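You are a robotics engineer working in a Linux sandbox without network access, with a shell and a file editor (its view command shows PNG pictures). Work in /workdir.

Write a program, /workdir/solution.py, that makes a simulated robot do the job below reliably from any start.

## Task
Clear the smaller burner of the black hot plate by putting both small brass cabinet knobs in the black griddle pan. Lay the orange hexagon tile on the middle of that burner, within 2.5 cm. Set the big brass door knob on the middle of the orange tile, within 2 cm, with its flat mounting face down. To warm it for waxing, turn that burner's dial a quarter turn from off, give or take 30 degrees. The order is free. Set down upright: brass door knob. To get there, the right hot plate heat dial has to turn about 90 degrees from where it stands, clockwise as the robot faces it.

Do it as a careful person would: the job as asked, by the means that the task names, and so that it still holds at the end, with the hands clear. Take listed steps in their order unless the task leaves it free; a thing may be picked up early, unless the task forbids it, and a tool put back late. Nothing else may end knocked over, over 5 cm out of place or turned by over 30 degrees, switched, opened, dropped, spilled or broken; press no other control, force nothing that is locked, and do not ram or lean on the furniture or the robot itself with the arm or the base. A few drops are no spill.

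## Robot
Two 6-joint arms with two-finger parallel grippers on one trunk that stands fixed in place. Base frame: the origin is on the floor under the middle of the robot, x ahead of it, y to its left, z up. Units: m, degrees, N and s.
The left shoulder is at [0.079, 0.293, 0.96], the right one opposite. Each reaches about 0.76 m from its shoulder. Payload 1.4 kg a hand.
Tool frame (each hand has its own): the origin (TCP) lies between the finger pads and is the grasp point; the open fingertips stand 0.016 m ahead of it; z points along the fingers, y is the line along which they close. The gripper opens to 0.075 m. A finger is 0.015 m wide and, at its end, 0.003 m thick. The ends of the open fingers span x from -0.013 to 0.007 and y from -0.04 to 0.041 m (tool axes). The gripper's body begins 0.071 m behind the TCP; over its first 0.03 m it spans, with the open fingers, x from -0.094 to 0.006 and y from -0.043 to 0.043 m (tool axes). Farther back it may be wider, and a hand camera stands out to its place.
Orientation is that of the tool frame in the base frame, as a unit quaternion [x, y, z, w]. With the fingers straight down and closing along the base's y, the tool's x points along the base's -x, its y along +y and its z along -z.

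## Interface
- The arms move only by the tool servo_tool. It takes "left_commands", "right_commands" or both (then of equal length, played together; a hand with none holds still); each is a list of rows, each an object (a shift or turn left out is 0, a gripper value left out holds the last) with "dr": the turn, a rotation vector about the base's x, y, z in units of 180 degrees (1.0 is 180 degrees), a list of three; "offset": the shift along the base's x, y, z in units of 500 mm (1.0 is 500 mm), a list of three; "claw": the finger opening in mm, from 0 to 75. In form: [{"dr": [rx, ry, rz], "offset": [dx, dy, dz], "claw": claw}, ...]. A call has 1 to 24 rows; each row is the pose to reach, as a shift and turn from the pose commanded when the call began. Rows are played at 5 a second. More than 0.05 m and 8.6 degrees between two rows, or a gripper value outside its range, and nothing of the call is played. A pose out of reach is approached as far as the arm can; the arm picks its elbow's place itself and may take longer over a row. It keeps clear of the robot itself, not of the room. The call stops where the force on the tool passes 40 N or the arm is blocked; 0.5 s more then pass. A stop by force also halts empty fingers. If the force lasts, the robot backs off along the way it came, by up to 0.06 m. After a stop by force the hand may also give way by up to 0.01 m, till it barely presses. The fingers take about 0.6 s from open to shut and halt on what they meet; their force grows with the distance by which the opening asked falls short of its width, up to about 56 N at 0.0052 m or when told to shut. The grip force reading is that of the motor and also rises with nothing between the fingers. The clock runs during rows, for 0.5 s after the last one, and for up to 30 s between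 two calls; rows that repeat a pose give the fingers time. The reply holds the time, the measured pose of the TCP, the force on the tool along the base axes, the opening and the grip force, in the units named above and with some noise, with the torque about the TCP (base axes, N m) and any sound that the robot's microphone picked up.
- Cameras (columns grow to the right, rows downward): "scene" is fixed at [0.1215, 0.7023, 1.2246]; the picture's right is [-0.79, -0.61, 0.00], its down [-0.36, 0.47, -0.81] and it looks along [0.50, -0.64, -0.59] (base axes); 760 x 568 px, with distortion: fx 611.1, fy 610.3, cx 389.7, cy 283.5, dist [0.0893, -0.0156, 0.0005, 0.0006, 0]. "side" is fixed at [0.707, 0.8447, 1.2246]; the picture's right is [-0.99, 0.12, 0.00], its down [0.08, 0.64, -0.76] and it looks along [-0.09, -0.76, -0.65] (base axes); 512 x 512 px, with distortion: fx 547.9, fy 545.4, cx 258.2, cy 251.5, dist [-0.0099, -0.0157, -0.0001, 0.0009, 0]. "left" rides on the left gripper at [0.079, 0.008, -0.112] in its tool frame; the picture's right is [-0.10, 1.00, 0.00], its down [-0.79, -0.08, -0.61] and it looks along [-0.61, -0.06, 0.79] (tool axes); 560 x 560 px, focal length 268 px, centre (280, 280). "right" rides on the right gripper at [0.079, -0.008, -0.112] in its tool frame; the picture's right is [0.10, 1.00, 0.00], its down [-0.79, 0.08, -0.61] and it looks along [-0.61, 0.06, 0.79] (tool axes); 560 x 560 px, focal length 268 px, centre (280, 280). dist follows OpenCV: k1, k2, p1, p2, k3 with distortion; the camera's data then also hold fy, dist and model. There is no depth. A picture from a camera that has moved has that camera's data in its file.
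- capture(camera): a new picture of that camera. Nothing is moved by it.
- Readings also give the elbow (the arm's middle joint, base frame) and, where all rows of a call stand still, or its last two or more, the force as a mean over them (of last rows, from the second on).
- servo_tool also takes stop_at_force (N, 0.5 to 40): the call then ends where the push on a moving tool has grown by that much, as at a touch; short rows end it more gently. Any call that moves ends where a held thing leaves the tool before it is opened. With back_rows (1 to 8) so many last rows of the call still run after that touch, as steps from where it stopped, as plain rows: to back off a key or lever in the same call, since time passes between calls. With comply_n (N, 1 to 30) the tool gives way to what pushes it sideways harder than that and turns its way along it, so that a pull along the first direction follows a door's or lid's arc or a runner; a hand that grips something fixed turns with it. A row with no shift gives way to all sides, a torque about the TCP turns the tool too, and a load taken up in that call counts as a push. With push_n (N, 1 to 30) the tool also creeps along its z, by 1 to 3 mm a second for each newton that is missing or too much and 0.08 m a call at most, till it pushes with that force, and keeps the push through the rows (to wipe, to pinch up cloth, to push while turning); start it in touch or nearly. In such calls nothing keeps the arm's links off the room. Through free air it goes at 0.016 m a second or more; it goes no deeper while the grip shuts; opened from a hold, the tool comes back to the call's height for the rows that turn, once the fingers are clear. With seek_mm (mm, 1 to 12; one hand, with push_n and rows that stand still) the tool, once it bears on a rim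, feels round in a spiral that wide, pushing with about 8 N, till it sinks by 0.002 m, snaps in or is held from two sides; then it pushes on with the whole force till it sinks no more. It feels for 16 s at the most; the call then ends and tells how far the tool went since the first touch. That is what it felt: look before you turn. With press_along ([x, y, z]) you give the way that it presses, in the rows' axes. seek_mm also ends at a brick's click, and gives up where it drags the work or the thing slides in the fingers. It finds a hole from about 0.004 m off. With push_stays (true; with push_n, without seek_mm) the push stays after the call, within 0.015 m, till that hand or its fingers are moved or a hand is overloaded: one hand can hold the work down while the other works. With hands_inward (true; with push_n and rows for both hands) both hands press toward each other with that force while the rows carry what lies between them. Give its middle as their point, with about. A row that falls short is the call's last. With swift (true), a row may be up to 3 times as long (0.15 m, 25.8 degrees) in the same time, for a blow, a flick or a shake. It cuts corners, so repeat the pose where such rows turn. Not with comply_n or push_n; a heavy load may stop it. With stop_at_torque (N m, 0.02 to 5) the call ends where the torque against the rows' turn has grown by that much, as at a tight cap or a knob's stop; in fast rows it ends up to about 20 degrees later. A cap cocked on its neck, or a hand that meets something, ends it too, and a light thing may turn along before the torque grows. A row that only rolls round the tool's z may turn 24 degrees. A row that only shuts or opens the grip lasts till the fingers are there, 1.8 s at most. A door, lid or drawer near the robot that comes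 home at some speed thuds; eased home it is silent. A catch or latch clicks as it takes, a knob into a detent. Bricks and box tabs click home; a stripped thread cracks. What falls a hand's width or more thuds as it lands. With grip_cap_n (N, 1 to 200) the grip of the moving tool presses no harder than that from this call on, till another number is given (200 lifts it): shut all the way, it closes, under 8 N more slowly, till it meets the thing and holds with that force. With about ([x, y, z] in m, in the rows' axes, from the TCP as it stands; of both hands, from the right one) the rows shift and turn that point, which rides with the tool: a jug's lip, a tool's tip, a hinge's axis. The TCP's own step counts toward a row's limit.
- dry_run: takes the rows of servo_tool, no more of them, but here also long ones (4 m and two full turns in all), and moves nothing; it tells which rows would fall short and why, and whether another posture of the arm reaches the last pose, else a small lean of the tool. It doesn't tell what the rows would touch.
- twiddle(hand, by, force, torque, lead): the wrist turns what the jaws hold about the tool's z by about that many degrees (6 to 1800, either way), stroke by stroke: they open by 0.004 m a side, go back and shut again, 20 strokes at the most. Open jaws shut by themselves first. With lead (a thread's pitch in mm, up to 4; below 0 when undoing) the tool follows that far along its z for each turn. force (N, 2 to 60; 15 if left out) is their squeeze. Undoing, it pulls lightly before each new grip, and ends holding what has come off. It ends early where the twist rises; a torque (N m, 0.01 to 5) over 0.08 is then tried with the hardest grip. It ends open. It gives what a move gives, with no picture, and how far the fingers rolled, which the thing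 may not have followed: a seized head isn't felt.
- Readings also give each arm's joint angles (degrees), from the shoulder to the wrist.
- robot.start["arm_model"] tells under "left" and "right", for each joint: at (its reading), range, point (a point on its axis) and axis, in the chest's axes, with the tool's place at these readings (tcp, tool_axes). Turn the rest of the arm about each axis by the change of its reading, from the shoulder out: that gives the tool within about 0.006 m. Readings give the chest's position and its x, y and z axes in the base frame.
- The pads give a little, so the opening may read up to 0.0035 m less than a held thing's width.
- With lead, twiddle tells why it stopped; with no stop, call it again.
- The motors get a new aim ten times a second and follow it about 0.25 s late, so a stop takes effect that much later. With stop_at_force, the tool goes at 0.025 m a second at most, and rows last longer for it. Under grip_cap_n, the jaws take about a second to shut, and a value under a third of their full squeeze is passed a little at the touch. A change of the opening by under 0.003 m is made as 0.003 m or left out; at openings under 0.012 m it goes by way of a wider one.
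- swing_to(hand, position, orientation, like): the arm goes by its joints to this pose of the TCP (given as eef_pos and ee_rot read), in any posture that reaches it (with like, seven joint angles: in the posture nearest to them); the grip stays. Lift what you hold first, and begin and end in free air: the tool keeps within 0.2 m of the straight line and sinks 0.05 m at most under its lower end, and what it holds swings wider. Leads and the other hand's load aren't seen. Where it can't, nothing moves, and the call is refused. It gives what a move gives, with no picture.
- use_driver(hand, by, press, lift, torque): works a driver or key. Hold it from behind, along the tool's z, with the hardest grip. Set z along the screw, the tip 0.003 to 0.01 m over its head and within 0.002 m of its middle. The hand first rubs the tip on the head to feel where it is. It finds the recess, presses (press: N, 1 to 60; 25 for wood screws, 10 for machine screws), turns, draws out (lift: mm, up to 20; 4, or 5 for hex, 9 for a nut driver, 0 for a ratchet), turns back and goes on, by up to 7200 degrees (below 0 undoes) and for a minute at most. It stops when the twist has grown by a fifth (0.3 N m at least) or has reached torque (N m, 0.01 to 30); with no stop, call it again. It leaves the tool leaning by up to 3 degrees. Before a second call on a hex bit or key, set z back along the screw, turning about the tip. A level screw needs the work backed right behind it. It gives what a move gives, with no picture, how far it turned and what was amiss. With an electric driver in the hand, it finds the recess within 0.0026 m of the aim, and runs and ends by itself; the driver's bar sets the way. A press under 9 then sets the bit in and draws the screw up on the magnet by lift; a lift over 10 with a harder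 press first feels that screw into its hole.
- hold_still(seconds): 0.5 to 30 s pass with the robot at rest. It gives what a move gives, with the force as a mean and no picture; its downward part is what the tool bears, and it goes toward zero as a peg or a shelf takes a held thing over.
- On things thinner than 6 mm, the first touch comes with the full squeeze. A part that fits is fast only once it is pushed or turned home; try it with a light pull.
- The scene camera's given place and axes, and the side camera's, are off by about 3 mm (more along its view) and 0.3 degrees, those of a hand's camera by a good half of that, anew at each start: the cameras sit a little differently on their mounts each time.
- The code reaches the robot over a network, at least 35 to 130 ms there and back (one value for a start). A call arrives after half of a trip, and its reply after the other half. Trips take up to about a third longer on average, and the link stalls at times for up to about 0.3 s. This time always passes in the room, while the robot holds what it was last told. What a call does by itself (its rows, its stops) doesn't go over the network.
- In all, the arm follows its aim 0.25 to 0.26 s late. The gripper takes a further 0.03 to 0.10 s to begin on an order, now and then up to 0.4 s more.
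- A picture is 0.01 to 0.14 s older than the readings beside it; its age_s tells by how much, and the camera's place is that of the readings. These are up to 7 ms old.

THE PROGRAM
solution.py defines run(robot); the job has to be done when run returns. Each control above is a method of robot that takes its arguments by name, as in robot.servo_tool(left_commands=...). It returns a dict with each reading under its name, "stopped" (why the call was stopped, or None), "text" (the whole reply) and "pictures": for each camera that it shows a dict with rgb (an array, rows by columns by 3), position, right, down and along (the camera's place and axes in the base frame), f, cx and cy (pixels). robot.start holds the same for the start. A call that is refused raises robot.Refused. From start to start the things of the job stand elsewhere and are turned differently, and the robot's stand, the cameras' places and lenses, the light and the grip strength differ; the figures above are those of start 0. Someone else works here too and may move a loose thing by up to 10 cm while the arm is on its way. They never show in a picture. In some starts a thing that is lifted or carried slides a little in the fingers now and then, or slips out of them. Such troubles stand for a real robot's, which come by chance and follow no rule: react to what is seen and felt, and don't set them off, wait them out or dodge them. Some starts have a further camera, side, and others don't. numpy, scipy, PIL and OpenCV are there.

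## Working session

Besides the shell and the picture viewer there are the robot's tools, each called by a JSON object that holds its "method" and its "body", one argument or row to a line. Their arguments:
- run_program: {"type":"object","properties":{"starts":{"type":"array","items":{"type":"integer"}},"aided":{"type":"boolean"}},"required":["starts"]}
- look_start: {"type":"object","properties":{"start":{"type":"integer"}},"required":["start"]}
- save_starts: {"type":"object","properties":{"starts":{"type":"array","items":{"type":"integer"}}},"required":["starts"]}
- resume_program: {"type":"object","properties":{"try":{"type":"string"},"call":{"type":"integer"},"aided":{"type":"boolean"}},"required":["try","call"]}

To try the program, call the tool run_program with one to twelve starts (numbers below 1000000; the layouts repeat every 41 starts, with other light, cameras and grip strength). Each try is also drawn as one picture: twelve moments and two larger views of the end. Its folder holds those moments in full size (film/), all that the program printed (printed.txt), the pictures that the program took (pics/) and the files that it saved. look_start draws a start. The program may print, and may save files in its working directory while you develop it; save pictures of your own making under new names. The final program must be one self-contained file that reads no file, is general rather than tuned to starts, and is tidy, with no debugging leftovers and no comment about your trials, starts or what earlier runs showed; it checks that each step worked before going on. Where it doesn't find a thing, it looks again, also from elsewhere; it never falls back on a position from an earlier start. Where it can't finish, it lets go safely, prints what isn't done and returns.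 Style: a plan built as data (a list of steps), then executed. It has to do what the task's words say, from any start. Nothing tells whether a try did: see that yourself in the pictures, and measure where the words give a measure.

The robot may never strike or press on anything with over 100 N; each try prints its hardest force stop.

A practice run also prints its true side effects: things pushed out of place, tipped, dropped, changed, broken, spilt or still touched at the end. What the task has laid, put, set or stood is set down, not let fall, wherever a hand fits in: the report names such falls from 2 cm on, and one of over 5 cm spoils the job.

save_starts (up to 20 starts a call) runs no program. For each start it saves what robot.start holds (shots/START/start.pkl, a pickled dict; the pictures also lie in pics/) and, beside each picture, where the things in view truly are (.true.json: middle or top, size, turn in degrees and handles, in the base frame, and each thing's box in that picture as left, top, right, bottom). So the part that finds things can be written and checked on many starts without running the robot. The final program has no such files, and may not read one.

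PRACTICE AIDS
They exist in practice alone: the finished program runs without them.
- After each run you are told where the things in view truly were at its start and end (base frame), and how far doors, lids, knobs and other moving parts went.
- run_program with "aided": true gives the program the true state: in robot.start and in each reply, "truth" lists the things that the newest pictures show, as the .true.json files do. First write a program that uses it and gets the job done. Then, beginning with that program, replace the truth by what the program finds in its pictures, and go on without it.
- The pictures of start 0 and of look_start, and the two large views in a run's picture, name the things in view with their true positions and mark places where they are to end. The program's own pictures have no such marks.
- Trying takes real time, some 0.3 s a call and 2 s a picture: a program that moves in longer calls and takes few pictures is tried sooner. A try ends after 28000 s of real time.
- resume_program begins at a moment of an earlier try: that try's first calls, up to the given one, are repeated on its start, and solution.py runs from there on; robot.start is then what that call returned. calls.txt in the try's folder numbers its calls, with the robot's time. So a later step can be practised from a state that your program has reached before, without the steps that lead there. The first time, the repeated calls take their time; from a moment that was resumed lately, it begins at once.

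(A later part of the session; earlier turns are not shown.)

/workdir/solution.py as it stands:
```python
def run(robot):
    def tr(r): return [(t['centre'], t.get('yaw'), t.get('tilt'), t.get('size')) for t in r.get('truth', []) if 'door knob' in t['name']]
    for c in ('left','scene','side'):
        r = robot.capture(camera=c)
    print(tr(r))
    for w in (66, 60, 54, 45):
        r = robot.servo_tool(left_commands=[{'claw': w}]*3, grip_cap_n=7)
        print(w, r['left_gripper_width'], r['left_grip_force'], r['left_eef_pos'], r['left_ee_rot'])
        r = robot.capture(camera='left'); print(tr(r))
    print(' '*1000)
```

View /workdir/dev/c1.png

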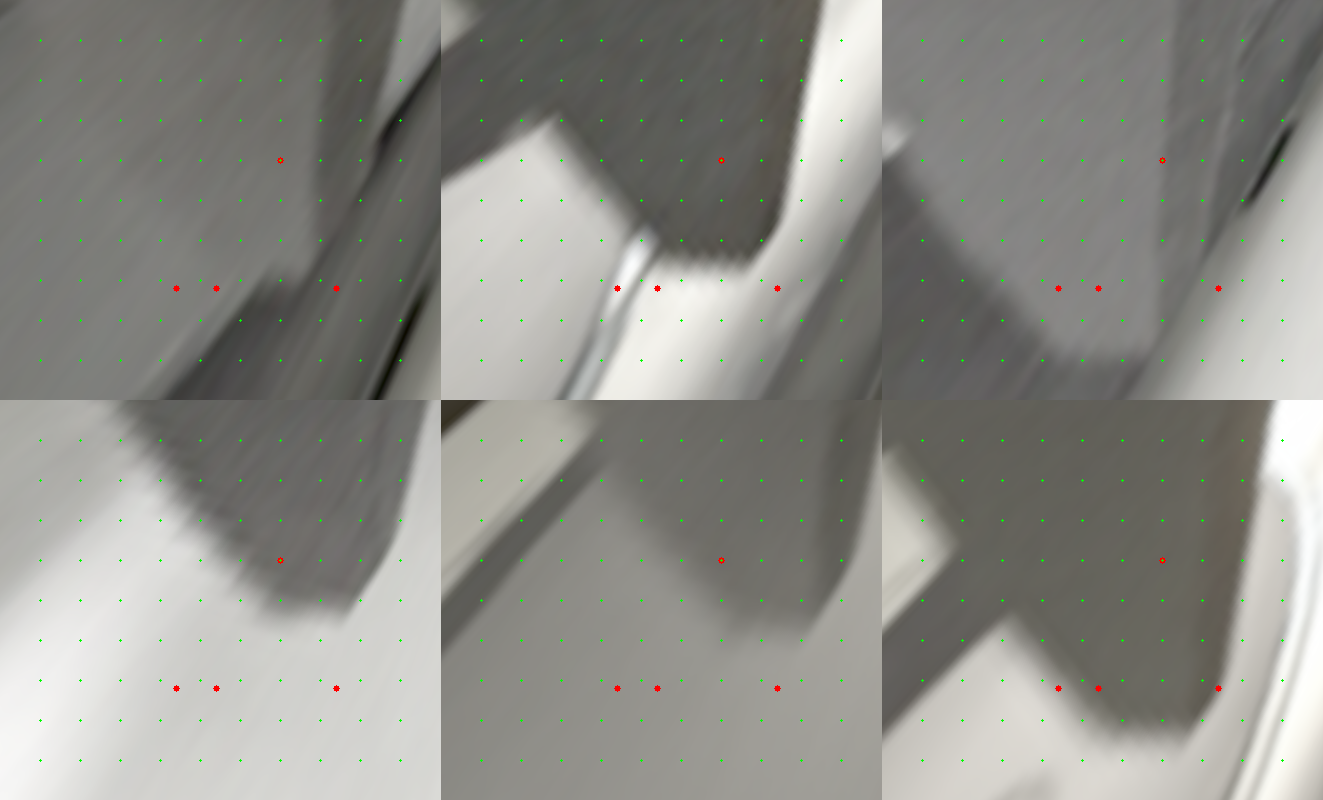

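```bash
cd /workdir/dev; cat mk.sh; wc -l p?.py wrap.py; cat p1.py p2.py p3.py
```

```text
#!/bin/bash
cd /workdir/dev; cat p[1-9].py > ../solution.py; [ "$1" = clean ] || cat wrap.py >> ../solution.py; python -m pyflakes ../solution.py 2>/dev/null; python -c "import ast;ast.parse(open('/workdir/solution.py').read())"; wc -l ../solution.py
  110 p1.py
  180 p2.py
   74 p3.py
  158 p4.py
  193 p5.py
  158 p6.py
  320 p7.py
  190 p8.py
  262 p9.py
   77 wrap.py
 1722 total
"""Clear the small burner, lay the tile on it, stand the door knob on the tile and turn the burner's dial.

Lengths are in metres and angles in degrees. Positions are in the robot's base frame unless said otherwise.
"""
from contextlib import suppress
from dataclasses import dataclass, replace

import cv2
import numpy as np
from scipy.spatial.transform import Rotation

X, Y, Z = np.eye(3)


class Trouble(Exception):
    """A step did not go as planned."""


# ---------------------------------------------------------------- geometry and arm kinematics

SIDES = {"left": 1, "right": -1}
UPPER_ARM, FOREARM, WRIST_LINK, WRIST_KINK = 0.264, 0.2522, 0.074, 13.76
WRIST_TO_TCP = np.array([0.044, 0.0, 0.1663])
JOINT_LOW = np.array([-100.0, -85.0, 7.0, -86.0, -86.0, -116.0])
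JOINT_HIGH = np.array([100.0, 116.5, 135.0, 86.0, 86.0, 116.0])


def turn(axis, degrees):
    """Rotation matrices about axis 0, 1 or 2, one for each angle."""
    angle = np.radians(degrees)
    matrix = np.zeros(np.shape(angle) + (3, 3))
    i, j = (axis + 1) % 3, (axis + 2) % 3
    matrix[..., axis, axis] = 1
    matrix[..., i, i] = matrix[..., j, j] = np.cos(angle)
    matrix[..., j, i] = np.sin(angle)
    matrix[..., i, j] = -np.sin(angle)
    return matrix


def spin(vector):
    """The rotation matrix of a rotation vector in degrees."""
    return Rotation.from_rotvec(vector, degrees=True).as_matrix()


def spin_between(start, end):
    """The rotation vector in degrees that turns the axes start into the axes end."""
    return Rotation.from_matrix(end @ np.swapaxes(start, -1, -2)).as_rotvec(degrees=True)


def attitude(heading, pitch, roll=0.0):
    """Tool axes for fingers that point along heading, pitch below level; at roll 0 they close level."""
    return turn(2, heading) @ turn(1, 90 + np.asarray(pitch)) @ turn(2, roll)


def level(heading):
    return turn(2, heading)[..., 0]


def heading_of(vector):
    return np.degrees(np.arctan2(vector[..., 1], vector[..., 0]))


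def flat_distance(a, b):
    return np.linalg.norm((np.asarray(a) - b)[..., :2], axis=-1)


def arm_base(side):
    return np.array([0.06, 0.3 * SIDES[side], 0.96])


def skeleton(side, joints):
    """Shoulder, elbow, first wrist joint, second wrist joint and the tool's axes."""
    swivel, lift, bend, nod, wag, roll = np.moveaxis(np.asarray(joints, float), -1, 0)
    plane = turn(2, swivel)
    hand = plane @ turn(1, lift + bend + WRIST_KINK + nod)
    shoulder = arm_base(side) + 0.02 * plane[..., 0]
    elbow = shoulder + UPPER_ARM * (plane @ turn(1, lift))[..., 2]
    wrist = elbow + FOREARM * (plane @ turn(1, lift + bend))[..., 2]
    return shoulder, elbow, wrist, wrist + WRIST_LINK * hand[..., 2], hand @ turn(0, wag) @ turn(2, roll)


def forward(side, joints):
    """The TCP and the tool's axes at these joint angles."""
    *_, wrist, axes = skeleton(side, joints)
    return wrist + axes @ WRIST_TO_TCP, axes


def inverse(side, tcp, axes, offset):
    """The joint angles that come nearest to tool poses, and how much farther the arm could reach (below 0: too far).

    The joints' ranges are shifted by the offset.
    """
    wrist = tcp - axes @ WRIST_TO_TCP - arm_base(side)
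    swivel = heading_of(wrist)
    rest = turn(2, -swivel) @ axes
    slope = np.arctan2(rest[..., 0, 2], rest[..., 2, 2]) % (2 * np.pi)
    wag = -np.arcsin(np.clip(rest[..., 1, 2], -1, 1))
    roll = np.arctan2(rest[..., 1, 0], rest[..., 1, 1])
    out = np.hypot(wrist[..., 0], wrist[..., 1]) - 0.02 - WRIST_LINK * np.sin(slope)
    up = wrist[..., 2] - WRIST_LINK * np.cos(slope)
    span, aim = np.hypot(out, up), np.arctan2(out, up) % (2 * np.pi)
    lowest, straightest = np.radians([JOINT_HIGH[1] + offset[1], JOINT_LOW[2] + offset[2]])
    bend = np.arccos(np.clip((span ** 2 - UPPER_ARM ** 2 - FOREARM ** 2) / (2 * UPPER_ARM * FOREARM), -1, np.cos(straightest)))
    lift = aim - np.arctan2(FOREARM * np.sin(bend), UPPER_ARM + FOREARM * np.cos(bend))
    beyond_elbow = out - UPPER_ARM * np.sin(lowest), up - UPPER_ARM * np.cos(lowest)
    bend = np.where(lift > lowest, np.arctan2(*beyond_elbow) % (2 * np.pi) - lowest, bend)
    lift = np.minimum(lift, lowest)
    nod = slope - lift - bend - np.radians(WRIST_KINK)
    spare = np.where(aim > lowest, FOREARM - np.hypot(*beyond_elbow), UPPER_ARM + FOREARM - span)
    return np.stack([swivel, *np.degrees([lift, bend, nod, wag, roll])], -1), spare


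# ---------------------------------------------------------------- pictures

NEAR, FAR, ALL_ROUND = 1, -1, 0
DARK, BRIGHT, EITHER = 1, -1, 0
SHAPE_DOUBT, MARK_DOUBT = 0.0012, 0.003


class View:
    """A picture without lens distortion, its camera's place (eye) and axes (right, down, along as columns)."""

    def __init__(self, picture):
        self.focal = np.array([picture["f"], picture.get("fy", picture["f"])])
        self.middle = np.array([picture["cx"], picture["cy"]]) - 0.5
        lens = np.array([[self.focal[0], 0, self.middle[0]], [0, self.focal[1], self.middle[1]], [0, 0, 1]])
        dist = np.array(picture.get("dist", np.zeros(5)), float)
        rgb = np.ascontiguousarray(picture["rgb"][..., :3], np.uint8)
        self.size = np.array(rgb.shape[1::-1])
        inside = cv2.undistort(np.full(rgb.shape[:2], 255, np.uint8), lens, dist) // 250
        self.free = cv2.erode(inside, np.ones((7, 7), np.uint8), borderValue=0)
        self.eye = np.array(picture["position"], float)
        self.axes = Rotation.from_matrix(np.transpose([picture["right"], picture["down"], picture["along"]])).as_matrix()
        rgb = cv2.GaussianBlur(cv2.undistort(rgb, lens, dist).astype(np.float32), (0, 0), 0.6)
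        self.tone = np.sqrt(rgb.mean(-1) + 4)
        self.colours, self.blue = self.colour_maps(rgb); self.rgb = rgb
        self.plain = (1 - sum(self.colours.values())) * (rgb.max(-1) < 240)

    @staticmethod
    def colour_maps(rgb):
        """How surely each pixel is brass or orange, and how surely blue, once the light's colour cast is taken out."""
        high = rgb.max(-1)
        grey = (high < 245) & (high - rgb.min(-1) < 0.33 * high)
        white = rgb[grey & (high >= np.percentile(high[grey], 75))].mean(0)
        red, green, blue = np.moveaxis(rgb / white, -1, 0)
        warm = np.clip(((red - blue) / (red + 0.08) - 0.16) / 0.24, 0, 1)
        yellow = np.clip(((green - blue) / np.maximum(red - blue, 0.01) - 0.42) / 0.14, 0, 1)
        colours = {"brass": warm * yellow * (green < 1.05 * red), "orange": warm * (1 - yellow) * (green > 0.3 * red)}
        return colours, np.clip(((blue - red) / (blue + 0.08) - 0.08) / 0.3, 0, 1)

    def pixels(self, points, eye=None, axes=None):
        """Where points show; those behind the camera land far outside the picture."""
        local = (points - (self.eye if eye is None else eye)) @ (self.axes if axes is None else axes)
        depth = local[..., 2:]
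        return np.where(depth > 0.01, local[..., :2] / np.maximum(depth, 0.01) * self.focal + self.middle, -1e4)

    def rays(self, pixels):
        flat = (pixels - self.middle) / self.focal
        return np.concatenate([flat, np.ones_like(flat[..., :1])], -1) @ self.axes.T

    def at_height(self, pixel, height):
        ray = self.rays(pixel)
        return self.eye + ray * (height - self.eye[2]) / min(ray[2], -1e-3)

    def sample(self, image, pixels):
        """The image at these pixels; beyond the picture its border, which is never free."""
        column, row = np.moveaxis(np.clip(np.rint(pixels), 0, self.size - 1).astype(int), -1, 0)
        return image[row, column]

    def cover(self, points):
        """Leave out what the convex hull of these points hides."""
        pixels = self.pixels(points)
        pixels = pixels[np.abs(pixels).max(-1) < 9e3]
        if len(pixels) > 2:
            cv2.fillConvexPoly(self.free, cv2.convexHull(pixels.astype(np.int32)), 0)

    def edge_field(self, blur):
        """For each pixel the way toward the brighter side, and the edge's way without that sign (angle doubled)."""
        grey = cv2.GaussianBlur(self.tone, (0, 0), 1.0)
        slope = (cv2.Sobel(grey, -1, 1, 0) + 1j * cv2.Sobel(grey, -1, 0, 1)) / 8
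        way = slope / (np.abs(slope) + 1e-6)
        crest = cv2.Canny(np.int16(slope.real * 1000), np.int16(slope.imag * 1000), 60, 120, L2gradient=True) > 0
        strength = np.minimum(np.abs(slope), 0.5) * crest * self.free
        parts = np.stack([way * strength, way ** 2 * strength], -1).astype(np.complex64)
        return cv2.GaussianBlur(parts.view(np.float32), (0, 0), blur).view(np.complex64)

    def nearest_edges(self, marks, reach):
        """How far the best edge lies outside each traced mark, in pixels, and how much it counts."""
        steps = np.arange(-reach - 1, reach + 1.01, 0.5)
        pixels, outward, contrast = marks[:, None, :2], marks[:, None, 2:4], marks[:, 4:5]
        profile = 0
        for shift in (-2, 0, 2):
            places = (pixels + steps[:, None] * outward + shift * outward[..., ::-1] * [-1, 1]).astype(np.float32)
            profile = profile + cv2.remap(self.tone, places, None, cv2.INTER_LINEAR, borderMode=cv2.BORDER_REPLICATE) / 3
        rise = profile[:, 2:] - profile[:, :-2]
        rise = np.where(contrast == EITHER, np.abs(rise), rise * contrast)
        before, here, after = rise[:, :-2], rise[:, 1:-1], rise[:, 2:]
        merit = here * (here >= before) * (here >= after) * np.exp(-0.5 * (steps[2:-2] / reach) ** 2)
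        best = np.arange(len(marks)), merit.argmax(1)
        fine = 0.25 * (before[best] - after[best]) / np.minimum(before[best] - 2 * here[best] + after[best], -1e-6)
        found = merit[best] > 0
        return steps[2:-2][best[1]] + fine * found, np.clip((here[best] - 0.12) / 0.4, 0, 1) * found


def grid(*axes):
    return np.stack(np.meshgrid(*axes, indexing="ij"), -1).reshape(-1, len(axes))


def circle(radius, height=0.0, count=16):
    return radius * level(np.arange(count) * 360 / count) + height * Z


def rectangle(front, back, right, left, height=0.0):
    return np.array([(front, right, height), (back, right, height), (back, left, height), (front, left, height)])


def placed(points, poses):
    """Points of a thing's own frame, for poses given as x, y, z and heading."""
    poses = np.asarray(poses, float)
    return points @ np.swapaxes(turn(2, poses[..., 3]), -1, -2) + poses[..., None, :3]


def outline(corners, shows=ALL_ROUND, inside=EITHER, spacing=0.01, closed=True):
    """Marks along a level polygon that runs anticlockwise.

    Each holds a point, one just ahead of it, on which side of the thing it shows and how the inside looks.
    """
    corners = np.asarray(corners, float)
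    marks = []
    for start, end in list(zip(corners, np.roll(corners, -1, 0)))[:None if closed else -1]:
        length = np.linalg.norm(end - start)
        count = max(int(length / spacing), 1)
        for part in (np.arange(count) + 0.5) / count:
            point = start + part * (end - start)
            marks.append([*point, *(point + 0.0005 * (end - start) / length), shows, inside])
    return np.array(marks)


def trace(marks, poses, view, eye=None, axes=None):
    """For each pose and mark: its pixel (far outside if hidden), the way outward, the inside's look, pixels a metre."""
    points, ahead = placed(marks[:, :3], poses), placed(marks[:, 3:6], poses)
    way, sight = ahead - points, (view.eye if eye is None else eye) - points
    shown = (way[..., 1] * sight[..., 0] - way[..., 0] * sight[..., 1]) * marks[:, 6] >= 0
    pixels = view.pixels(points, eye, axes)
    outward = (view.pixels(ahead, eye, axes) - pixels)[..., ::-1] * [-1, 1]
    outward /= np.linalg.norm(outward, axis=-1, keepdims=True) + 1e-9
    return np.dstack([np.where(shown[..., None], pixels, -1e4), outward, np.broadcast_to(marks[:, 7], shown.shape),
                      view.focal[0] / np.linalg.norm(sight, axis=-1)])


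def edge_scores(views, draw, trials, blur):
    """For each trial, how well the marks that draw(view, trials) traces lie on edges."""
    scores = np.zeros(len(trials))
    for view in views:
        ways = view.edge_field(blur)
        for batch in np.array_split(np.arange(len(trials)), len(trials) // 1000 + 1):
            marks = draw(view, trials[batch])
            back = marks[..., 2] - 1j * marks[..., 3]
            seen = view.sample(ways, marks[..., :2])
            match = np.where(marks[..., 4] == EITHER, seen[..., 1] * back ** 2, seen[..., 0] * back * marks[..., 4])
            scores[batch] += match.real.sum(-1)
    return scores


def fit_edges(views, draw, prior, spread, guess, reaches=(6, 4, 2.5, 2)):
    """Fit values, with a prior and its covariance, so that the traced marks lie on edges.

    Returns the values, their covariance, how many marks found an edge and how many were in sight.
    """
    values = np.array(guess, float)
    firmness = np.linalg.inv(spread)
    nudges = np.sqrt(np.diag(spread)) / 100
    for reach in reaches:
        found = [np.zeros((0, len(values) + 3))]
        for view in views:
            marks = draw(view, values + np.r_[[0 * nudges], np.diag(nudges)])
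            marks = marks[:, view.sample(view.free, marks[..., :2]).all(0)]
            if marks.size:
                slopes = ((marks[1:, :, :2] - marks[0, :, :2]) * marks[0, :, 2:4]).sum(-1).T / nudges
                found.append(np.column_stack([*view.nearest_edges(marks[0], reach + 1), marks[0, :, 5], slopes]))
        found = np.concatenate(found)
        misses, weights, scales, slopes = *found[:, :3].T, found[:, 3:]
        change = np.zeros(len(values))
        for width in np.maximum(reach / np.array([1, 2, 3, 3]), 1):
            trust = weights / (1 + ((misses - slopes @ change) / np.maximum(width, SHAPE_DOUBT * scales)) ** 2) ** 2
            pull = slopes.T * trust / (1 + (MARK_DOUBT * scales) ** 2)
            covariance = np.linalg.inv(pull @ slopes + firmness)
            change = covariance @ (pull @ misses + firmness @ (prior - values))
        values = values + change
    return values, covariance, trust.sum(), len(trust)


# ---------------------------------------------------------------- clearance

BEAM_MIDDLE, BEAM_HALF = np.array([0.0, 0.0, 0.824]), np.array([0.15, 0.42, 0.028])


def hand_balls(opening):
    """Balls (x, y, z, radius; tool axes) that cover the hand, its camera first, with the room they should keep."""
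    body = [(0.086, 0.0, -0.122, 0.021), (0.02, 0.0, -0.12, 0.01), (0.05, 0.0, -0.12, 0.01)]
    body += [(-0.044, 0.0, z, 0.036) for z in (-0.11, -0.15, -0.185)]
    body += [(x, y, z, 0.005) for x in (0.006, -0.044, -0.094) for y in (-0.043, 0, 0.043) for z in (-0.071, -0.09)]
    finger = np.array([(x, y, 0.016 - back, 0.04 * back) for back in (0.0, 0.012, 0.025, 0.04, 0.058, 0.076)
                       for x in (0.006, -0.008 - back / 2, -0.008 - back) for y in (0, 0.003 + 0.28 * back)])
    finger[:, 1] += opening / 2
    return np.r_[body, finger, finger * [1, -1, 1, 1]]


@dataclass
class Solid:
    """An upright box (two half sizes), cylinder (one) or tube (with a hollow) that the arms keep clear of."""
    centre: np.ndarray
    half: tuple
    top: float
    heading: float = 0.0
    hollow: float = 0.0

    def rim_distance(self, points):
        """The level distance of points from the outline, below 0 inside."""
        local = (points - self.centre) @ turn(2, self.heading)[:, :2]
        if len(self.half) == 2:
            over = np.abs(local) - self.half
            return np.linalg.norm(np.maximum(over, 0), axis=-1) + np.minimum(over.max(-1), 0)
        radius = np.linalg.norm(local, axis=-1)
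        return np.maximum(radius - self.half[0], self.hollow - radius) if self.hollow else radius - self.half[0]

    def distance(self, points):
        aside, above = self.rim_distance(points), points[..., 2] - self.top
        return np.hypot(np.maximum(aside, 0), np.maximum(above, 0)) + np.minimum(np.maximum(aside, above), 0)


def arm_balls(side, joints, balls):
    """The middles and radii of the balls on the tool, then of those that cover the arm up to the elbow."""
    _, elbow, wrist, knuckle, axes = skeleton(side, joints)
    tool = (knuckle + axes @ WRIST_TO_TCP)[..., None, :] + balls[:, :3] @ np.swapaxes(axes, -1, -2)
    links = [(wrist + knuckle) / 2] + [wrist + (elbow - wrist) * part for part in np.linspace(0, 1, 5)]
    return np.concatenate([tool, np.stack(links, -2)], -2), np.r_[balls[:, 3], 0.045, 0.052, 0.04, 0.044, 0.052, 0.065]


def clearance(side, joints, balls, solids):
    """The least room between the arm, with these balls on its tool, and the solids."""
    points, radii = arm_balls(side, joints, balls)
    return np.min([(solid.distance(points) - radii).min(-1) for solid in solids], axis=0)


def body_clearance(side, joints, balls):
    """The least room to the beam that bears the arms, and between the hand's camera and the upper arm."""
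    points, radii = arm_balls(side, joints, balls)
    beam = np.linalg.norm(np.maximum(np.abs(points - BEAM_MIDDLE) - BEAM_HALF, 0), axis=-1) - radii
    shoulder, elbow = skeleton(side, joints)[:2]
    upper_arm = np.linalg.norm(np.linspace(shoulder, elbow, 9) - points[..., 0, :], axis=-1).min(0) - 0.058
    return np.minimum(beam.min(-1), upper_arm)


def support(solids, points):
    """The height of the highest solid under points."""
    return np.max([np.where(solid.rim_distance(points) < 0, solid.top, -1) for solid in solids], axis=0)


def in_sight(points, eye, solids):
    """Which points none of the solids hides from an eye."""
    way = eye - points
    rays = points + np.arange(0.01, 0.3, 0.01)[:, None, None] / np.maximum(np.linalg.norm(way, axis=-1, keepdims=True), 0.3) * way
    return np.min([solid.distance(rays).min(0) for solid in solids], axis=0) > -0.002
```

```bash
cd /workdir/dev; cat p4.py p5.py p6.py
```

```text
# ---------------------------------------------------------------- driving an arm

FRICTION_LAG = np.array([0.2, 0.8, 0.35, 0.3, 0.22, 0.22])
STILL = np.array([0.3, 0.3, 0.3, 0.4, 0.4, 0.5])
SOFTNESS = np.array([0.8, 0.8, 0.6, 4.0, 4.0, 4.0])


class Arm:
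    """One arm, driven by its true joint angles: the read ones plus the offsets that the pictures reveal."""

    def __init__(self, robot, side):
        self.robot, self.side = robot, side
        self.reply = robot.start
        self.offset = np.zeros(6)
        self.sag = np.zeros(6)
        self.sense = np.zeros(6)
        self.load = 0.0
        self.body_gap = 0.014
        self.aim = self.read_pose()
        self.target = self.read_joints()

    def reading(self, name):
        return self.reply[f"{self.side}_{name}"]

    def read_pose(self):
        return np.array(self.reading("eef_pos")), Rotation.from_quat(self.reading("ee_rot")).as_matrix()

    def read_joints(self):
        angles, mirror = self.reading("joint angles"), -SIDES[self.side]
        return np.array([mirror * angles[0], angles[1], angles[3] - WRIST_KINK, angles[4],
                         mirror * (angles[5] - 90), mirror * angles[6]])

    def opening(self):
        return self.reading("gripper_width")

    def joints(self):
        return self.read_joints() + self.offset

    def pose(self):
        """Where the TCP and the tool's axes truly are."""
        tcp, axes = self.read_pose()
        read_tcp, read_axes = forward(self.side, self.read_joints())
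        true_tcp, true_axes = forward(self.side, self.joints())
        return tcp + true_tcp - read_tcp, true_axes @ read_axes.T @ axes

    def goal(self):
        """The pose that the arm was last sent to."""
        return forward(self.side, self.target + self.offset)

    def solve(self, tcp, axes):
        return inverse(self.side, tcp, axes, self.offset)[0]

    def room(self, joints, balls, solids):
        """The room that is left at these true joint angles. The robot guards its own body by the read ones."""
        return np.minimum(clearance(self.side, joints, balls, solids),
                          body_clearance(self.side, joints - self.offset, balls) - self.body_gap)

    def halted(self, why):
        """Take up the thread where the arm has got to, and give up the move."""
        self.target, self.sense = self.read_joints(), np.zeros(6)
        self.aim = forward(self.side, self.target + self.sag)
        raise Trouble(f"the {self.side} arm {why}")

    def short_rows(self, path):
        """The same path, with further rows where a step would be too long."""
        path = np.r_[[self.target], path]
        tcp, axes = forward(self.side, path)
        lengths = np.maximum(np.linalg.norm(np.diff(tcp, axis=0), axis=1) / 0.036,
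                             np.linalg.norm(spin_between(axes[:-1], axes[1:]), axis=1) / 7)
        return np.concatenate([np.linspace(start, end, int(length) + 2)[1:] for start, end, length in zip(path, path[1:], lengths)])

    def follow(self, path, claw=None, load=None, learn=True, **options):
        """Play true joint angles as rows, leading each joint by its friction, its sag and the load (N) taken on."""
        path, poses = self.short_rows(np.asarray(path) - self.offset), []
        loads = np.linspace(self.load, self.load if load is None else load, len(path) + 1)[1:]
        for target, self.load in zip(path, loads):
            self.sense = np.clip(self.sense + (target - self.target) / STILL, -1, 1)
            self.target = target
            levers = (forward(self.side, target + np.degrees(0.001) * np.eye(6))[0] - forward(self.side, target)[0])[:, 2] / 0.001
            droop = self.sag + self.load * levers * SOFTNESS
            command = target + droop + FRICTION_LAG * self.sense
            command[2] = max(command[2], JOINT_LOW[2] - 1)
            command = np.clip(command, JOINT_LOW - 1.4, JOINT_HIGH + 1.4)
            poses.append(forward(self.side, command))
        for first in range(0, len(poses), 24):
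            rows = [{"offset": ((tcp - self.aim[0]) / 0.5).tolist(), "dr": (spin_between(self.aim[1], axes) / 180).tolist()}
                    for tcp, axes in poses[first:first + 24]]
            if claw is not None:
                rows[0]["claw"] = float(claw) * 1000
            try:
                self.reply = self.robot.servo_tool(**{f"{self.side}_commands": rows}, **options)
            except self.robot.Refused as refusal:
                self.halted(f"may not move so: {refusal}")
            self.aim = poses[first + len(rows) - 1]
            if self.reply["stopped"]:
                self.halted(f"was stopped: {self.reply['stopped']}")
            if "would meet" in self.reply["text"]:
                self.body_gap += 0.008
                self.halted("came too near the robot itself")
            if np.linalg.norm(self.read_pose()[0] - self.aim[0]) > 0.05:
                self.halted("fell short")
        if learn:
            lag = command - self.read_joints() - droop
            slack = FRICTION_LAG * (1 - np.abs(self.sense))
            surplus = lag - FRICTION_LAG * self.sense
            self.sag = self.sag + 0.5 * (surplus - np.clip(surplus, -slack, slack))

    def swing(self, *route, **options):
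        """Go through these true joint angles, all joints in step."""
        path = []
        for start, end in zip([self.target + self.offset, *route], route):
            tcp, axes = forward(self.side, np.linspace(start, end, 21))
            rows = 20 * max(np.linalg.norm(np.diff(tcp, axis=0), axis=1).max() / 0.03,
                            np.linalg.norm(spin_between(axes[:-1], axes[1:]), axis=1).max() / 6.5)
            path.extend(start + eased(rows)[:, None] * (end - start))
        self.follow(path, **options)

    def straight(self, tcp, axes=None, step=0.008):
        """True joint angles along a straight line to a pose."""
        start, start_axes = self.goal()
        twist = np.zeros(3) if axes is None else spin_between(start_axes, axes)
        parts = eased(max(np.linalg.norm(tcp - start) / step, np.linalg.norm(twist) / 4))[:, None]
        return self.solve(start + parts * (tcp - start), spin(parts * twist) @ start_axes)

    def glide(self, tcp, axes=None, step=0.008, **options):
        self.follow(self.straight(tcp, axes, step), **options)

    def settle(self, tcp, axes, tolerance=0.0015, limit=0.03, tries=4):
        """Take out what is left of the error, mostly with the light joints. Returns the last error."""
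        for _ in range(tries):
            now, now_axes = self.pose()
            if np.linalg.norm(tcp - now) < tolerance:
                break
            if np.linalg.norm(tcp - now) > limit:
                raise Trouble(f"the {self.side} hand did not get to its place")
            joints = self.joints()
            base, base_axes = forward(self.side, joints)
            moved, moved_axes = forward(self.side, joints + 0.1 * np.eye(6))
            effect = np.c_[(moved - base) * 1000, spin_between(base_axes, moved_axes) * 0.6].T * 10
            error = np.r_[(tcp - now) * 1000, spin_between(now_axes, axes) * 0.6]
            effort = np.diag([0.6, 2.0, 0.6, 0.3, 0.3, 0.2])
            change = np.linalg.lstsq(np.r_[effect, effort], np.r_[error, np.zeros(6)], rcond=None)[0]
            change = np.clip(change, -2.5, 2.5)
            self.target = self.read_joints()
            self.follow(joints + [[0.5], [1.0]] * change)
        return tcp - self.pose()[0]

    def grip(self, opening, force=200):
        self.follow([self.target + self.offset] * 4, claw=opening, learn=False, grip_cap_n=force)


def eased(rows):
    """Parts of a move, from just above 0 to 1, that slow down toward the end; none is longer than 1 / rows."""
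    count = int(rows * 1.2) + 2
    speed = np.minimum(np.arange(count, 0, -1) / 3, 1) * np.minimum(np.arange(1, count + 1) / 2, 1)
    return np.cumsum(speed) / speed.sum()


# ---------------------------------------------------------------- the work place

# Heights are above the counter. The hot plate's own frame starts under the middle of its smaller burner,
# with x away from the dials and y toward the bigger burner.
COUNTER_HEIGHT = 0.44
PLATE_TOP, RING_TOP, BURNER_TOP, PAN_FLOOR, PAN_TOP = 0.0616, 0.0655, 0.075, 0.0795, 0.091
BURNER_RADIUS, RING_RADIUS, PAN_RADIUS, PAN_FLOOR_RADIUS = 0.0725, 0.0805, 0.125, 0.103
BIG_BURNER = np.array([0.0, 0.25, 0.0])
PLATE_LID = rectangle(-0.1248, 0.1238, -0.124, 0.374, PLATE_TOP)
PLATE_FOOT = rectangle(-0.1348, 0.1217, -0.1226, 0.373, 0.0097)
DIAL_FOOT, DIAL_AXIS, DIAL_WIDTH = np.array([-0.138, 0.0, 0.0375]), np.array([0.977, 0.0, -0.21]), 0.034
DIAL_RIM = DIAL_FOOT + circle(0.016, count=24) @ turn(1, -78).T
LANDMARKS = {
    "plate": np.r_[outline(PLATE_LID, FAR, DARK), outline(PLATE_FOOT, NEAR, DARK, closed=False),
                   outline(PLATE_FOOT[[3, 0]], NEAR, BRIGHT, closed=False),
                   outline(circle(RING_RADIUS, RING_TOP, 72), NEAR, BRIGHT)],
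    "dials": np.r_[outline(DIAL_RIM, inside=BRIGHT), outline(DIAL_RIM + BIG_BURNER, inside=BRIGHT)],
    "pan": np.r_[outline(circle(PAN_RADIUS, PAN_TOP, 72), FAR), outline(circle(PAN_RADIUS, PAN_TOP, 36), NEAR, BRIGHT, 1)],
    "counter": outline([0.9 * Y, 0 * Y], inside=BRIGHT, closed=False),
    "counter's end": outline([0 * X, 0.45 * X], inside=BRIGHT, closed=False),
}
# Where the poses of the landmarks and the errors of the cameras and joints stand among the fitted values.
SLOTS = {"plate": [0, 1, 2, 3], "dials": [0, 1, 2, 3], "pan": [4, 5, 2, 3], "counter": [6, 7, 2, 8], "counter's end": [6, 7, 2, 8],
         "scene": np.arange(9, 15), "side": np.arange(15, 21), "left": np.arange(21, 27), "right": np.arange(27, 33),
         "left play": np.arange(33, 39), "right play": np.arange(39, 45)}
POSE_DOUBT = [0.015, 0.015, 0.003, 3.0, 0.01, 0.01, 0.01, 0.01, 1.0]
CAMERA_DOUBT = [0.004] * 3 + [0.3] * 3
JOINT_DOUBT = [1.5, 1.5, 2.0, 2.5, 2.5, 3.0]
JOINT_PLAY = [0.2, 0.2, 0.25, 0.35, 0.3, 0.3]
FIRST_SPREAD = np.diag(np.r_[POSE_DOUBT, 2 * CAMERA_DOUBT, 2 * JOINT_DOUBT, 2 * JOINT_PLAY] ** 2)


def joint_offsets(side, values):
    """What the true joint angles have beyond the read ones: a lasting part, and one that changes with the posture."""
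    return values[..., SLOTS[side]] + values[..., SLOTS[f"{side} play"]]


def hand_hulls(opening):
    """Convex sets of points (tool axes) round the fingers and the gripper's body."""
    finger = np.array([[0.008, -0.001, 0.018], [-0.014, -0.001, 0.018], [0.008, 0.005, 0.018], [0.008, -0.001, -0.066],
                       [0.008, 0.03, -0.066], [0.008, 0.03, -0.05], [-0.085, -0.001, -0.055], [-0.085, 0.02, -0.055]])
    finger += opening / 2 * Y
    return [finger, finger * [1, -1, 1], grid([0.008, -0.09], [-0.058, 0.058], [-0.057, -0.085]),
            grid([0.0, -0.088], [-0.044, 0.044], [-0.08, -0.17])]


class Site:
    """The hot plate, the pan and the counter, fitted together with the errors of the cameras and the joints."""

    def __init__(self, robot, arms):
        self.robot, self.arms = robot, arms
        self.values = np.zeros(len(FIRST_SPREAD))
        self.spread = FIRST_SPREAD.copy()
        self.last_looked = {side: arm.read_joints() for side, arm in arms.items()}
        self.fixed = [name for name in robot.start["pictures"] if name not in arms]

    def pose(self, landmark):
        return self.values[SLOTS[landmark]]

    def point(self, local, landmark="plate"):
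        return placed(np.atleast_2d(local), self.pose(landmark)).reshape(np.shape(local))

    def local(self, points):
        """Points in the hot plate's own frame."""
        pose = self.pose("plate")
        return (points - pose[:3]) @ turn(2, pose[3])

    def solids(self):
        """What stands in the arms' way, by name. An oven with things on it adjoins the counter's right end."""
        _, _, floor, heading = self.pose("plate")
        along, pan = self.pose("counter")[3], self.pose("pan")[:3]
        return {
            "counter": Solid(self.point([0.26, 0.7, 0], "counter"), (0.26, 0.7), floor, along),
            "oven": Solid(self.point([0.26, -0.3, 0], "counter"), (0.26, 0.3), floor + 0.3, along),
            "things on the oven": Solid(self.point([0.29, -0.3, 0], "counter"), (0.23, 0.295), floor + 0.47, along),
            "plate": Solid(self.point(PLATE_LID.mean(0)), tuple(np.ptp(PLATE_LID, axis=0)[:2] / 2), floor + PLATE_TOP, heading),
            "ring": Solid(self.point(0 * Z), (RING_RADIUS,), floor + RING_TOP),
            "burner": Solid(self.point(0 * Z), (BURNER_RADIUS,), floor + BURNER_TOP),
            "pan": Solid(pan, (PAN_FLOOR_RADIUS,), floor + PAN_FLOOR),
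            "pan rim": Solid(pan, (PAN_RADIUS,), floor + PAN_TOP, hollow=PAN_FLOOR_RADIUS),
        }

    def view(self, camera, reply=None):
        """A new picture, placed as well as is known, with the arms masked out."""
        reply = reply or self.robot.capture(camera=camera)
        view = View(reply["pictures"][camera])
        view.camera, view.mount = camera, (view.eye, view.axes)
        if camera in self.arms:
            view.joints = self.arms[camera].read_joints()
            tcp, axes = forward(camera, view.joints)
            view.mount = (view.eye - tcp) @ axes, axes.T @ view.axes
        view.eye, view.axes = self.camera_pose(view, self.values)
        for side, arm in self.arms.items():
            tcp, axes = arm.pose()
            for hull in hand_hulls(arm.opening()):
                view.cover(tcp + hull @ axes.T)
            if side != camera:
                bones = skeleton(side, arm.joints())[:4]
                for ends in zip(bones, bones[1:]):
                    view.cover((np.array(ends)[:, None] + 0.06 * np.r_[np.eye(3), -np.eye(3)]).reshape(-1, 3))
        view.plain *= view.free
        return view

    def camera_pose(self, view, values):
        eye, axes = view.mount
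        if view.camera not in self.arms:
            errors = values[..., SLOTS[view.camera]]
            return eye + errors[..., :3], spin(errors[..., 3:]) @ axes
        tcp, tool = forward(view.camera, view.joints + joint_offsets(view.camera, values))
        return tcp + tool @ eye, tool @ axes

    def tracer(self, views, landmarks=LANDMARKS, thin=1):
        """A function that traces the landmarks in one of these views for trials of all the values."""
        screens = [self.solids()[name] for name in ("plate", "pan", "pan rim")]
        marks = {(view, name): LANDMARKS[name][in_sight(self.point(LANDMARKS[name][:, :3], name), view.eye, screens)][::thin]
                 for view in views for name in landmarks}

        def draw(view, trials):
            eye, axes = self.camera_pose(view, trials)
            return np.concatenate([trace(marks[view, name], trials[:, SLOTS[name]], view, eye[:, None], axes)
                                   for name in landmarks], axis=1)
        return draw

    def adopt(self, values, spread, views):
        self.values, self.spread = values, spread
        for side, arm in self.arms.items():
            arm.offset = joint_offsets(side, values)
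        for view in views:
            view.eye, view.axes = self.camera_pose(view, values)

    def align(self, views, landmarks, trials=5000):
        """Search as widely as the doubt goes for the values that explain these pictures, then fit them.

        Returns the share of the marks in sight that found their edge.
        """
        draw, sketch = self.tracer(views, landmarks), self.tracer(views, landmarks, thin=3)
        random, root = np.random.default_rng(0), np.linalg.cholesky(self.spread)
        steps = np.zeros((1, len(self.values)))
        for blur, width, kept in ((8, 1.2, 400), (4, 0.35, 150), (2.5, 0.18, 60), (1.5, 0.1, 30)):
            steps = steps[random.integers(len(steps), size=trials)] + width * random.normal(size=(trials, len(self.values)))
            steps = steps[np.argsort(-edge_scores(views, sketch, self.values + steps @ root.T, blur))[:kept * trials // 5000]]
        fits = [fit_edges(views, draw, self.values, self.spread, self.values + root @ step) for step in (0 * steps[0], *steps[::3])]
        values, spread, found, sought = max(fits, key=lambda fit: fit[2] - np.square(np.linalg.solve(root, fit[0] - self.values)).sum() / 2)
        self.adopt(values, spread, views)
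        return found / (sought + 10)

    def refit(self, views, landmarks):
        """Fit all values afresh to these views."""
        prior = np.where(np.arange(len(self.values)) < len(POSE_DOUBT), self.values, 0)
        self.adopt(*fit_edges(views, self.tracer(views, landmarks), prior, FIRST_SPREAD, self.values, (4, 3, 2))[:2], views)

    def search(self, views, landmark, places):
        """Put a landmark at that one of these places in the hot plate's frame where its outline shows best."""
        poses = np.c_[self.point(places), np.full(len(places), self.pose("plate")[3])]
        scores = edge_scores(views, lambda view, trials: trace(LANDMARKS[landmark], trials, view), poses, 1.5)
        self.values[SLOTS[landmark]] = poses[scores.argmax()]

    def find_plate(self, views):
        body = np.r_[outline(PLATE_LID, FAR, DARK, 0.04), outline(PLATE_FOOT, NEAR, DARK, 0.04)]
        rings = np.r_[outline(circle(BURNER_RADIUS, BURNER_TOP, 12), spacing=1),
                      outline(circle(PAN_RADIUS, PAN_TOP) + BIG_BURNER, spacing=1)]
        poses = grid(np.arange(0.3, 0.85, 0.015), np.arange(-0.65, 0.5, 0.015), [COUNTER_HEIGHT], np.arange(-60, 61, 4))
        scores = edge_scores(views, lambda view, trials: trace(body, trials, view), poses, 5)
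        best = np.argsort(-scores)[:3000]
        scores = scores[best] + edge_scores(views, lambda view, trials: trace(rings, trials, view), poses[best], 4)
        self.values[SLOTS["plate"]] = poses[best[scores.argmax()]]
        self.values[SLOTS["pan"][:2]] = self.point(BIG_BURNER)[:2]

    def survey(self, fixed, hands):
        """Find the landmarks and the joints' offsets from scratch. Returns whether the pictures bear them out."""
        self.adopt(np.zeros(len(FIRST_SPREAD)), FIRST_SPREAD.copy(), fixed + hands)
        self.find_plate(fixed)
        shares = [self.align([view], ["plate"]) for view in fixed]
        self.search(fixed, "pan", BIG_BURNER + grid(*[np.arange(-0.06, 0.061, 0.003)] * 2, [0]))
        self.search(fixed, "counter", grid(np.arange(-0.45, -0.14, 0.002), [-0.3], [0]))
        self.refit(fixed, ["plate", "pan", "counter"])
        shares += [self.align([view for view in hands if view.camera == side], ["plate", "pan", "counter"]) for side in SIDES]
        self.search(fixed + hands, "counter's end", grid([self.local(self.pose("counter")[:3])[0]], np.arange(-0.8, -0.2, 0.002), [0]))
        self.refit(fixed + hands, LANDMARKS)
        return np.mean(shares) > 0.4

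    def update(self, view, afresh=False):
        """Let a new picture of a hand's camera correct that arm's joint offsets; afresh, little is taken as known."""
        lasting, play = SLOTS[view.camera], SLOTS[f"{view.camera} play"]
        kept = np.ones(len(self.values))
        kept[play] = 0.8 * np.exp(-np.abs(view.joints - self.last_looked[view.camera]).max() / 30)
        self.values = kept * self.values
        self.spread = self.spread * np.outer(kept, kept) + FIRST_SPREAD * (1 - kept ** 2)
        self.spread[lasting, lasting] += afresh * np.square(JOINT_DOUBT) / 2
        self.last_looked[view.camera] = view.joints
        return self.align([view], LANDMARKS, 5000 if afresh else 2000)


# ---------------------------------------------------------------- the loose things

BOX_HALF, BOX_HEIGHT, BOX_BAND = (0.045, 0.03), 0.05, 0.013
TILE_CORNER, TILE_FLAT, TILE_THICKNESS = 0.045, 0.039, 0.007


def lathe(*profile):
    """Convex pieces of a round thing, from (radius, height) pairs."""
    return np.array([np.r_[circle(*low), circle(*high)] for low, high in zip(profile, profile[1:])])


@dataclass(eq=False)
class Thing:
    """A loose thing: how it looks, and its middle and axes as last seen."""
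    name: str
    colour: str
    pieces: np.ndarray
    middle: np.ndarray = None
    axes: np.ndarray = None

    def __post_init__(self):
        self.radius, self.height = self.pieces[..., 0].max(), np.ptp(self.pieces[..., 2])
        self.pieces = self.pieces - (self.pieces[..., 2].max() - self.height / 2) * Z

    def seen(self):
        return self.middle is not None

    def rise(self, axes):
        """How high the middle is above what the thing rests on."""
        return self.height / 2 if abs(axes[2, 2]) > 0.7 else self.radius

    def base(self):
        return self.middle - self.rise(self.axes) * Z

    def solid(self):
        radius = self.radius if abs(self.axes[2, 2]) > 0.7 else np.hypot(self.radius, self.height / 2)
        return Solid(self.middle, (radius,), self.middle[2] + self.rise(self.axes))

    def area(self, view, middle):
        """Roughly how many pixels it fills where nothing hides it."""
        return 1.2 * self.radius * self.height * (view.focal[0] / np.linalg.norm(middle - view.eye)) ** 2

    def overlap(self, view, middle, axes):
        """Of the pixels that it would fill in that pose: the evidence for it, those of its colour, those in sight."""
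        pixels = view.pixels(middle + self.pieces @ axes.T)
        low = np.maximum(pixels.min((0, 1)) - 2, 0).astype(int)
        high = np.minimum(pixels.max((0, 1)) + 3, view.size).astype(int)
        if pixels.min() < -9e3 or np.any(high <= low):
            return np.zeros(3)
        mask = np.zeros((high - low)[::-1], np.uint8)
        for piece in (pixels - low) * 16:
            cv2.fillConvexPoly(mask, cv2.convexHull(piece.astype(np.int32)), 255, cv2.LINE_AA, 4)
        window = np.s_[low[1]:high[1], low[0]:high[0]]
        colour, plain = view.colours[self.colour][window] * mask / 255, view.plain[window] * (mask / 255)
        return np.array([colour.sum() - 0.4 * plain.sum(), colour.sum(), colour.sum() + plain.sum()])

    def fit(self, views, pose_of, units):
        """The pose pose_of(values), for values near 0, in which it shows best, and the evidence for that pose."""
        def evidence(values):
            return sum(self.overlap(view, *pose_of(values))[0] / area for view, area in zip(views, areas))

        values = np.zeros(len(units))
        areas = [self.area(view, pose_of(values)[0]) for view in views]
        best = evidence(values)
        for size in (8, 4, 2, 1, 0.5):
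            for _ in range(4):
                trials = values + size * np.r_[np.diag(units), -np.diag(units)]
                scores = [evidence(trial) for trial in trials]
                if max(scores) <= best:
                    break
                values, best = trials[np.argmax(scores)], max(scores)
        return pose_of(values), best

    def fit_resting(self, views, middle, axes):
        """The same for a thing that may only have slid and turned on its support."""
        units = [0.001, 0.001] if self.colour == "brass" and abs(axes[2, 2]) > 0.7 else [0.001, 0.001, 2.0]
        return self.fit(views, lambda values: (middle + [*values[:2], 0], turn(2, sum(values[2:])) @ axes), units)

    def share(self, views, middle, axes):
        """Which share of it shows its colour, as far as it is in sight, in the picture that shows it best."""
        return max(coloured / (seen + 25) for _, coloured, seen in (self.overlap(view, middle, axes) for view in views))

    def erase(self, views):
        """Take the thing out of the pictures' colour maps, so that it is not found twice."""
        for view in views:
            mask = np.zeros_like(view.free)
            for piece in view.pixels(self.middle + self.pieces @ self.axes.T):
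                if piece.min() > -9e3:
                    cv2.fillConvexPoly(mask, cv2.convexHull(piece.astype(np.int32)), 1)
            kept = 1 - cv2.dilate(mask, np.ones((7, 7), np.uint8))
            view.colours[self.colour] *= kept
            view.plain *= kept


def make_things():
    knob = lathe((0.0125, 0), (0.015, 0.0045), (0.006, 0.0125), (0.005, 0.021), (0.009, 0.025))
    return [Thing("tile", "orange", np.r_[circle(TILE_CORNER, 0, 6), circle(TILE_CORNER, TILE_THICKNESS, 6)][None]),
            Thing("door knob", "brass", lathe((0.031, 0), (0.031, 0.005), (0.012, 0.012), (0.011, 0.03), (0.024, 0.041),
                                              (0.027, 0.05), (0.016, 0.064))),
            Thing("first cabinet knob", "brass", knob), Thing("second cabinet knob", "brass", knob)]


def find(thing, views, solids, heights=()):
    """Search pictures for a thing that rests on one of the solids or at one of the heights. Returns its pose."""
    places = []
    for view in views:
        count, _, stats, centres = cv2.connectedComponentsWithStats(np.uint8(view.colours[thing.colour] > 0.5))
        for centre in centres[1:][stats[1:, cv2.CC_STAT_AREA] > 12]:
            for top in {solid.top for solid in solids} | set(heights):
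                place = view.at_height(centre, top + thing.height / 2)
                under = support(solids, place)
                if under == top or top in heights and 0 < under < top:
                    places.append(place)
    places.sort(key=lambda place: -sum(thing.overlap(view, place, np.eye(3))[0] / thing.area(view, place) for view in views))
    distinct = [place for index, place in enumerate(places)
                if all(np.linalg.norm(place - other) > 0.008 for other in places[:index])]
    fits = [thing.fit_resting(views, place, np.eye(3)) for place in distinct[:4]]
    if fits:
        pose, _ = max(fits, key=lambda fit: fit[1])
        return pose, thing.share(views, *pose)
    return None, 0


def find_box(tile, views, box):
    """The box under the tile, by the blue band along the foot of its long sides.

    Unless the pictures clearly say otherwise, it is where it was last seen, or else under the tile's middle.
    """
    along, up = np.r_[grid(np.linspace(-0.9, 0.9, 10), [-1, 1]), grid([-1, 1], np.linspace(-0.5, 0.5, 10))].T
    inner, outer = (np.stack([along * (BOX_HALF[0] + margin), 0 * up + BOX_HALF[1], BOX_BAND / 2 + up * (BOX_BAND / 2 + margin)], 1)
                    for margin in (-0.003, 0.003))
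    foot, shifts = np.r_[tile.base() - BOX_HEIGHT * Z, 0], np.linspace(-0.042, 0.042, 29)
    likely = foot + grid([0], [0], [0], np.arange(180))
    if box and box.rim_distance(tile.middle) < 0:
        likely = np.array([[*box.centre, box.heading]])
    poses = np.r_[likely, foot + grid(shifts, shifts, [0], np.arange(0, 180, 4))]
    scores = 14.0 * (np.arange(len(poses)) < len(likely))
    for view in views:
        averted = (level(poses[:, 3] + 90) * (view.eye - poses[:, :3])).sum(1) < 0
        facing = poses + np.outer(averted, [0, 0, 0, 180])
        for rim, sign in ((inner, 1), (outer, -1)):
            scores += sign * view.sample(view.blue * view.free, view.pixels(placed(rim, facing))).sum(1)
    best = poses[scores.argmax()]
    return Solid(best[:3], BOX_HALF, tile.base()[2], best[3])


def read_dial(view, foot, heading):
    """How far the dial's fin is turned clockwise from upright (-45 to 135), and how clearly it shows (0 to 1)."""
    axis, right = turn(2, heading) @ DIAL_AXIS, level(heading - 90)
    across, up = np.meshgrid(*[np.linspace(-0.012, 0.012, 49)] * 2)
    pixels = view.pixels(foot - 0.012 * axis + across[..., None] * right + up[..., None] * np.cross(right, axis))
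    face = cv2.remap(view.tone, pixels.astype(np.float32), None, cv2.INTER_LINEAR)
    upward, rightward = np.gradient(cv2.GaussianBlur(face, (0, 0), 1.5))
    slope = (rightward + 1j * upward) * (np.hypot(across, up) < 0.011) * view.sample(view.free, pixels)
    ways = slope ** 2 / (np.abs(slope) + 0.02)
    return (45 - np.degrees(np.angle(ways.sum())) / 2) % 180 - 45, np.abs(ways.sum()) / (np.abs(ways).sum() + 1)
```

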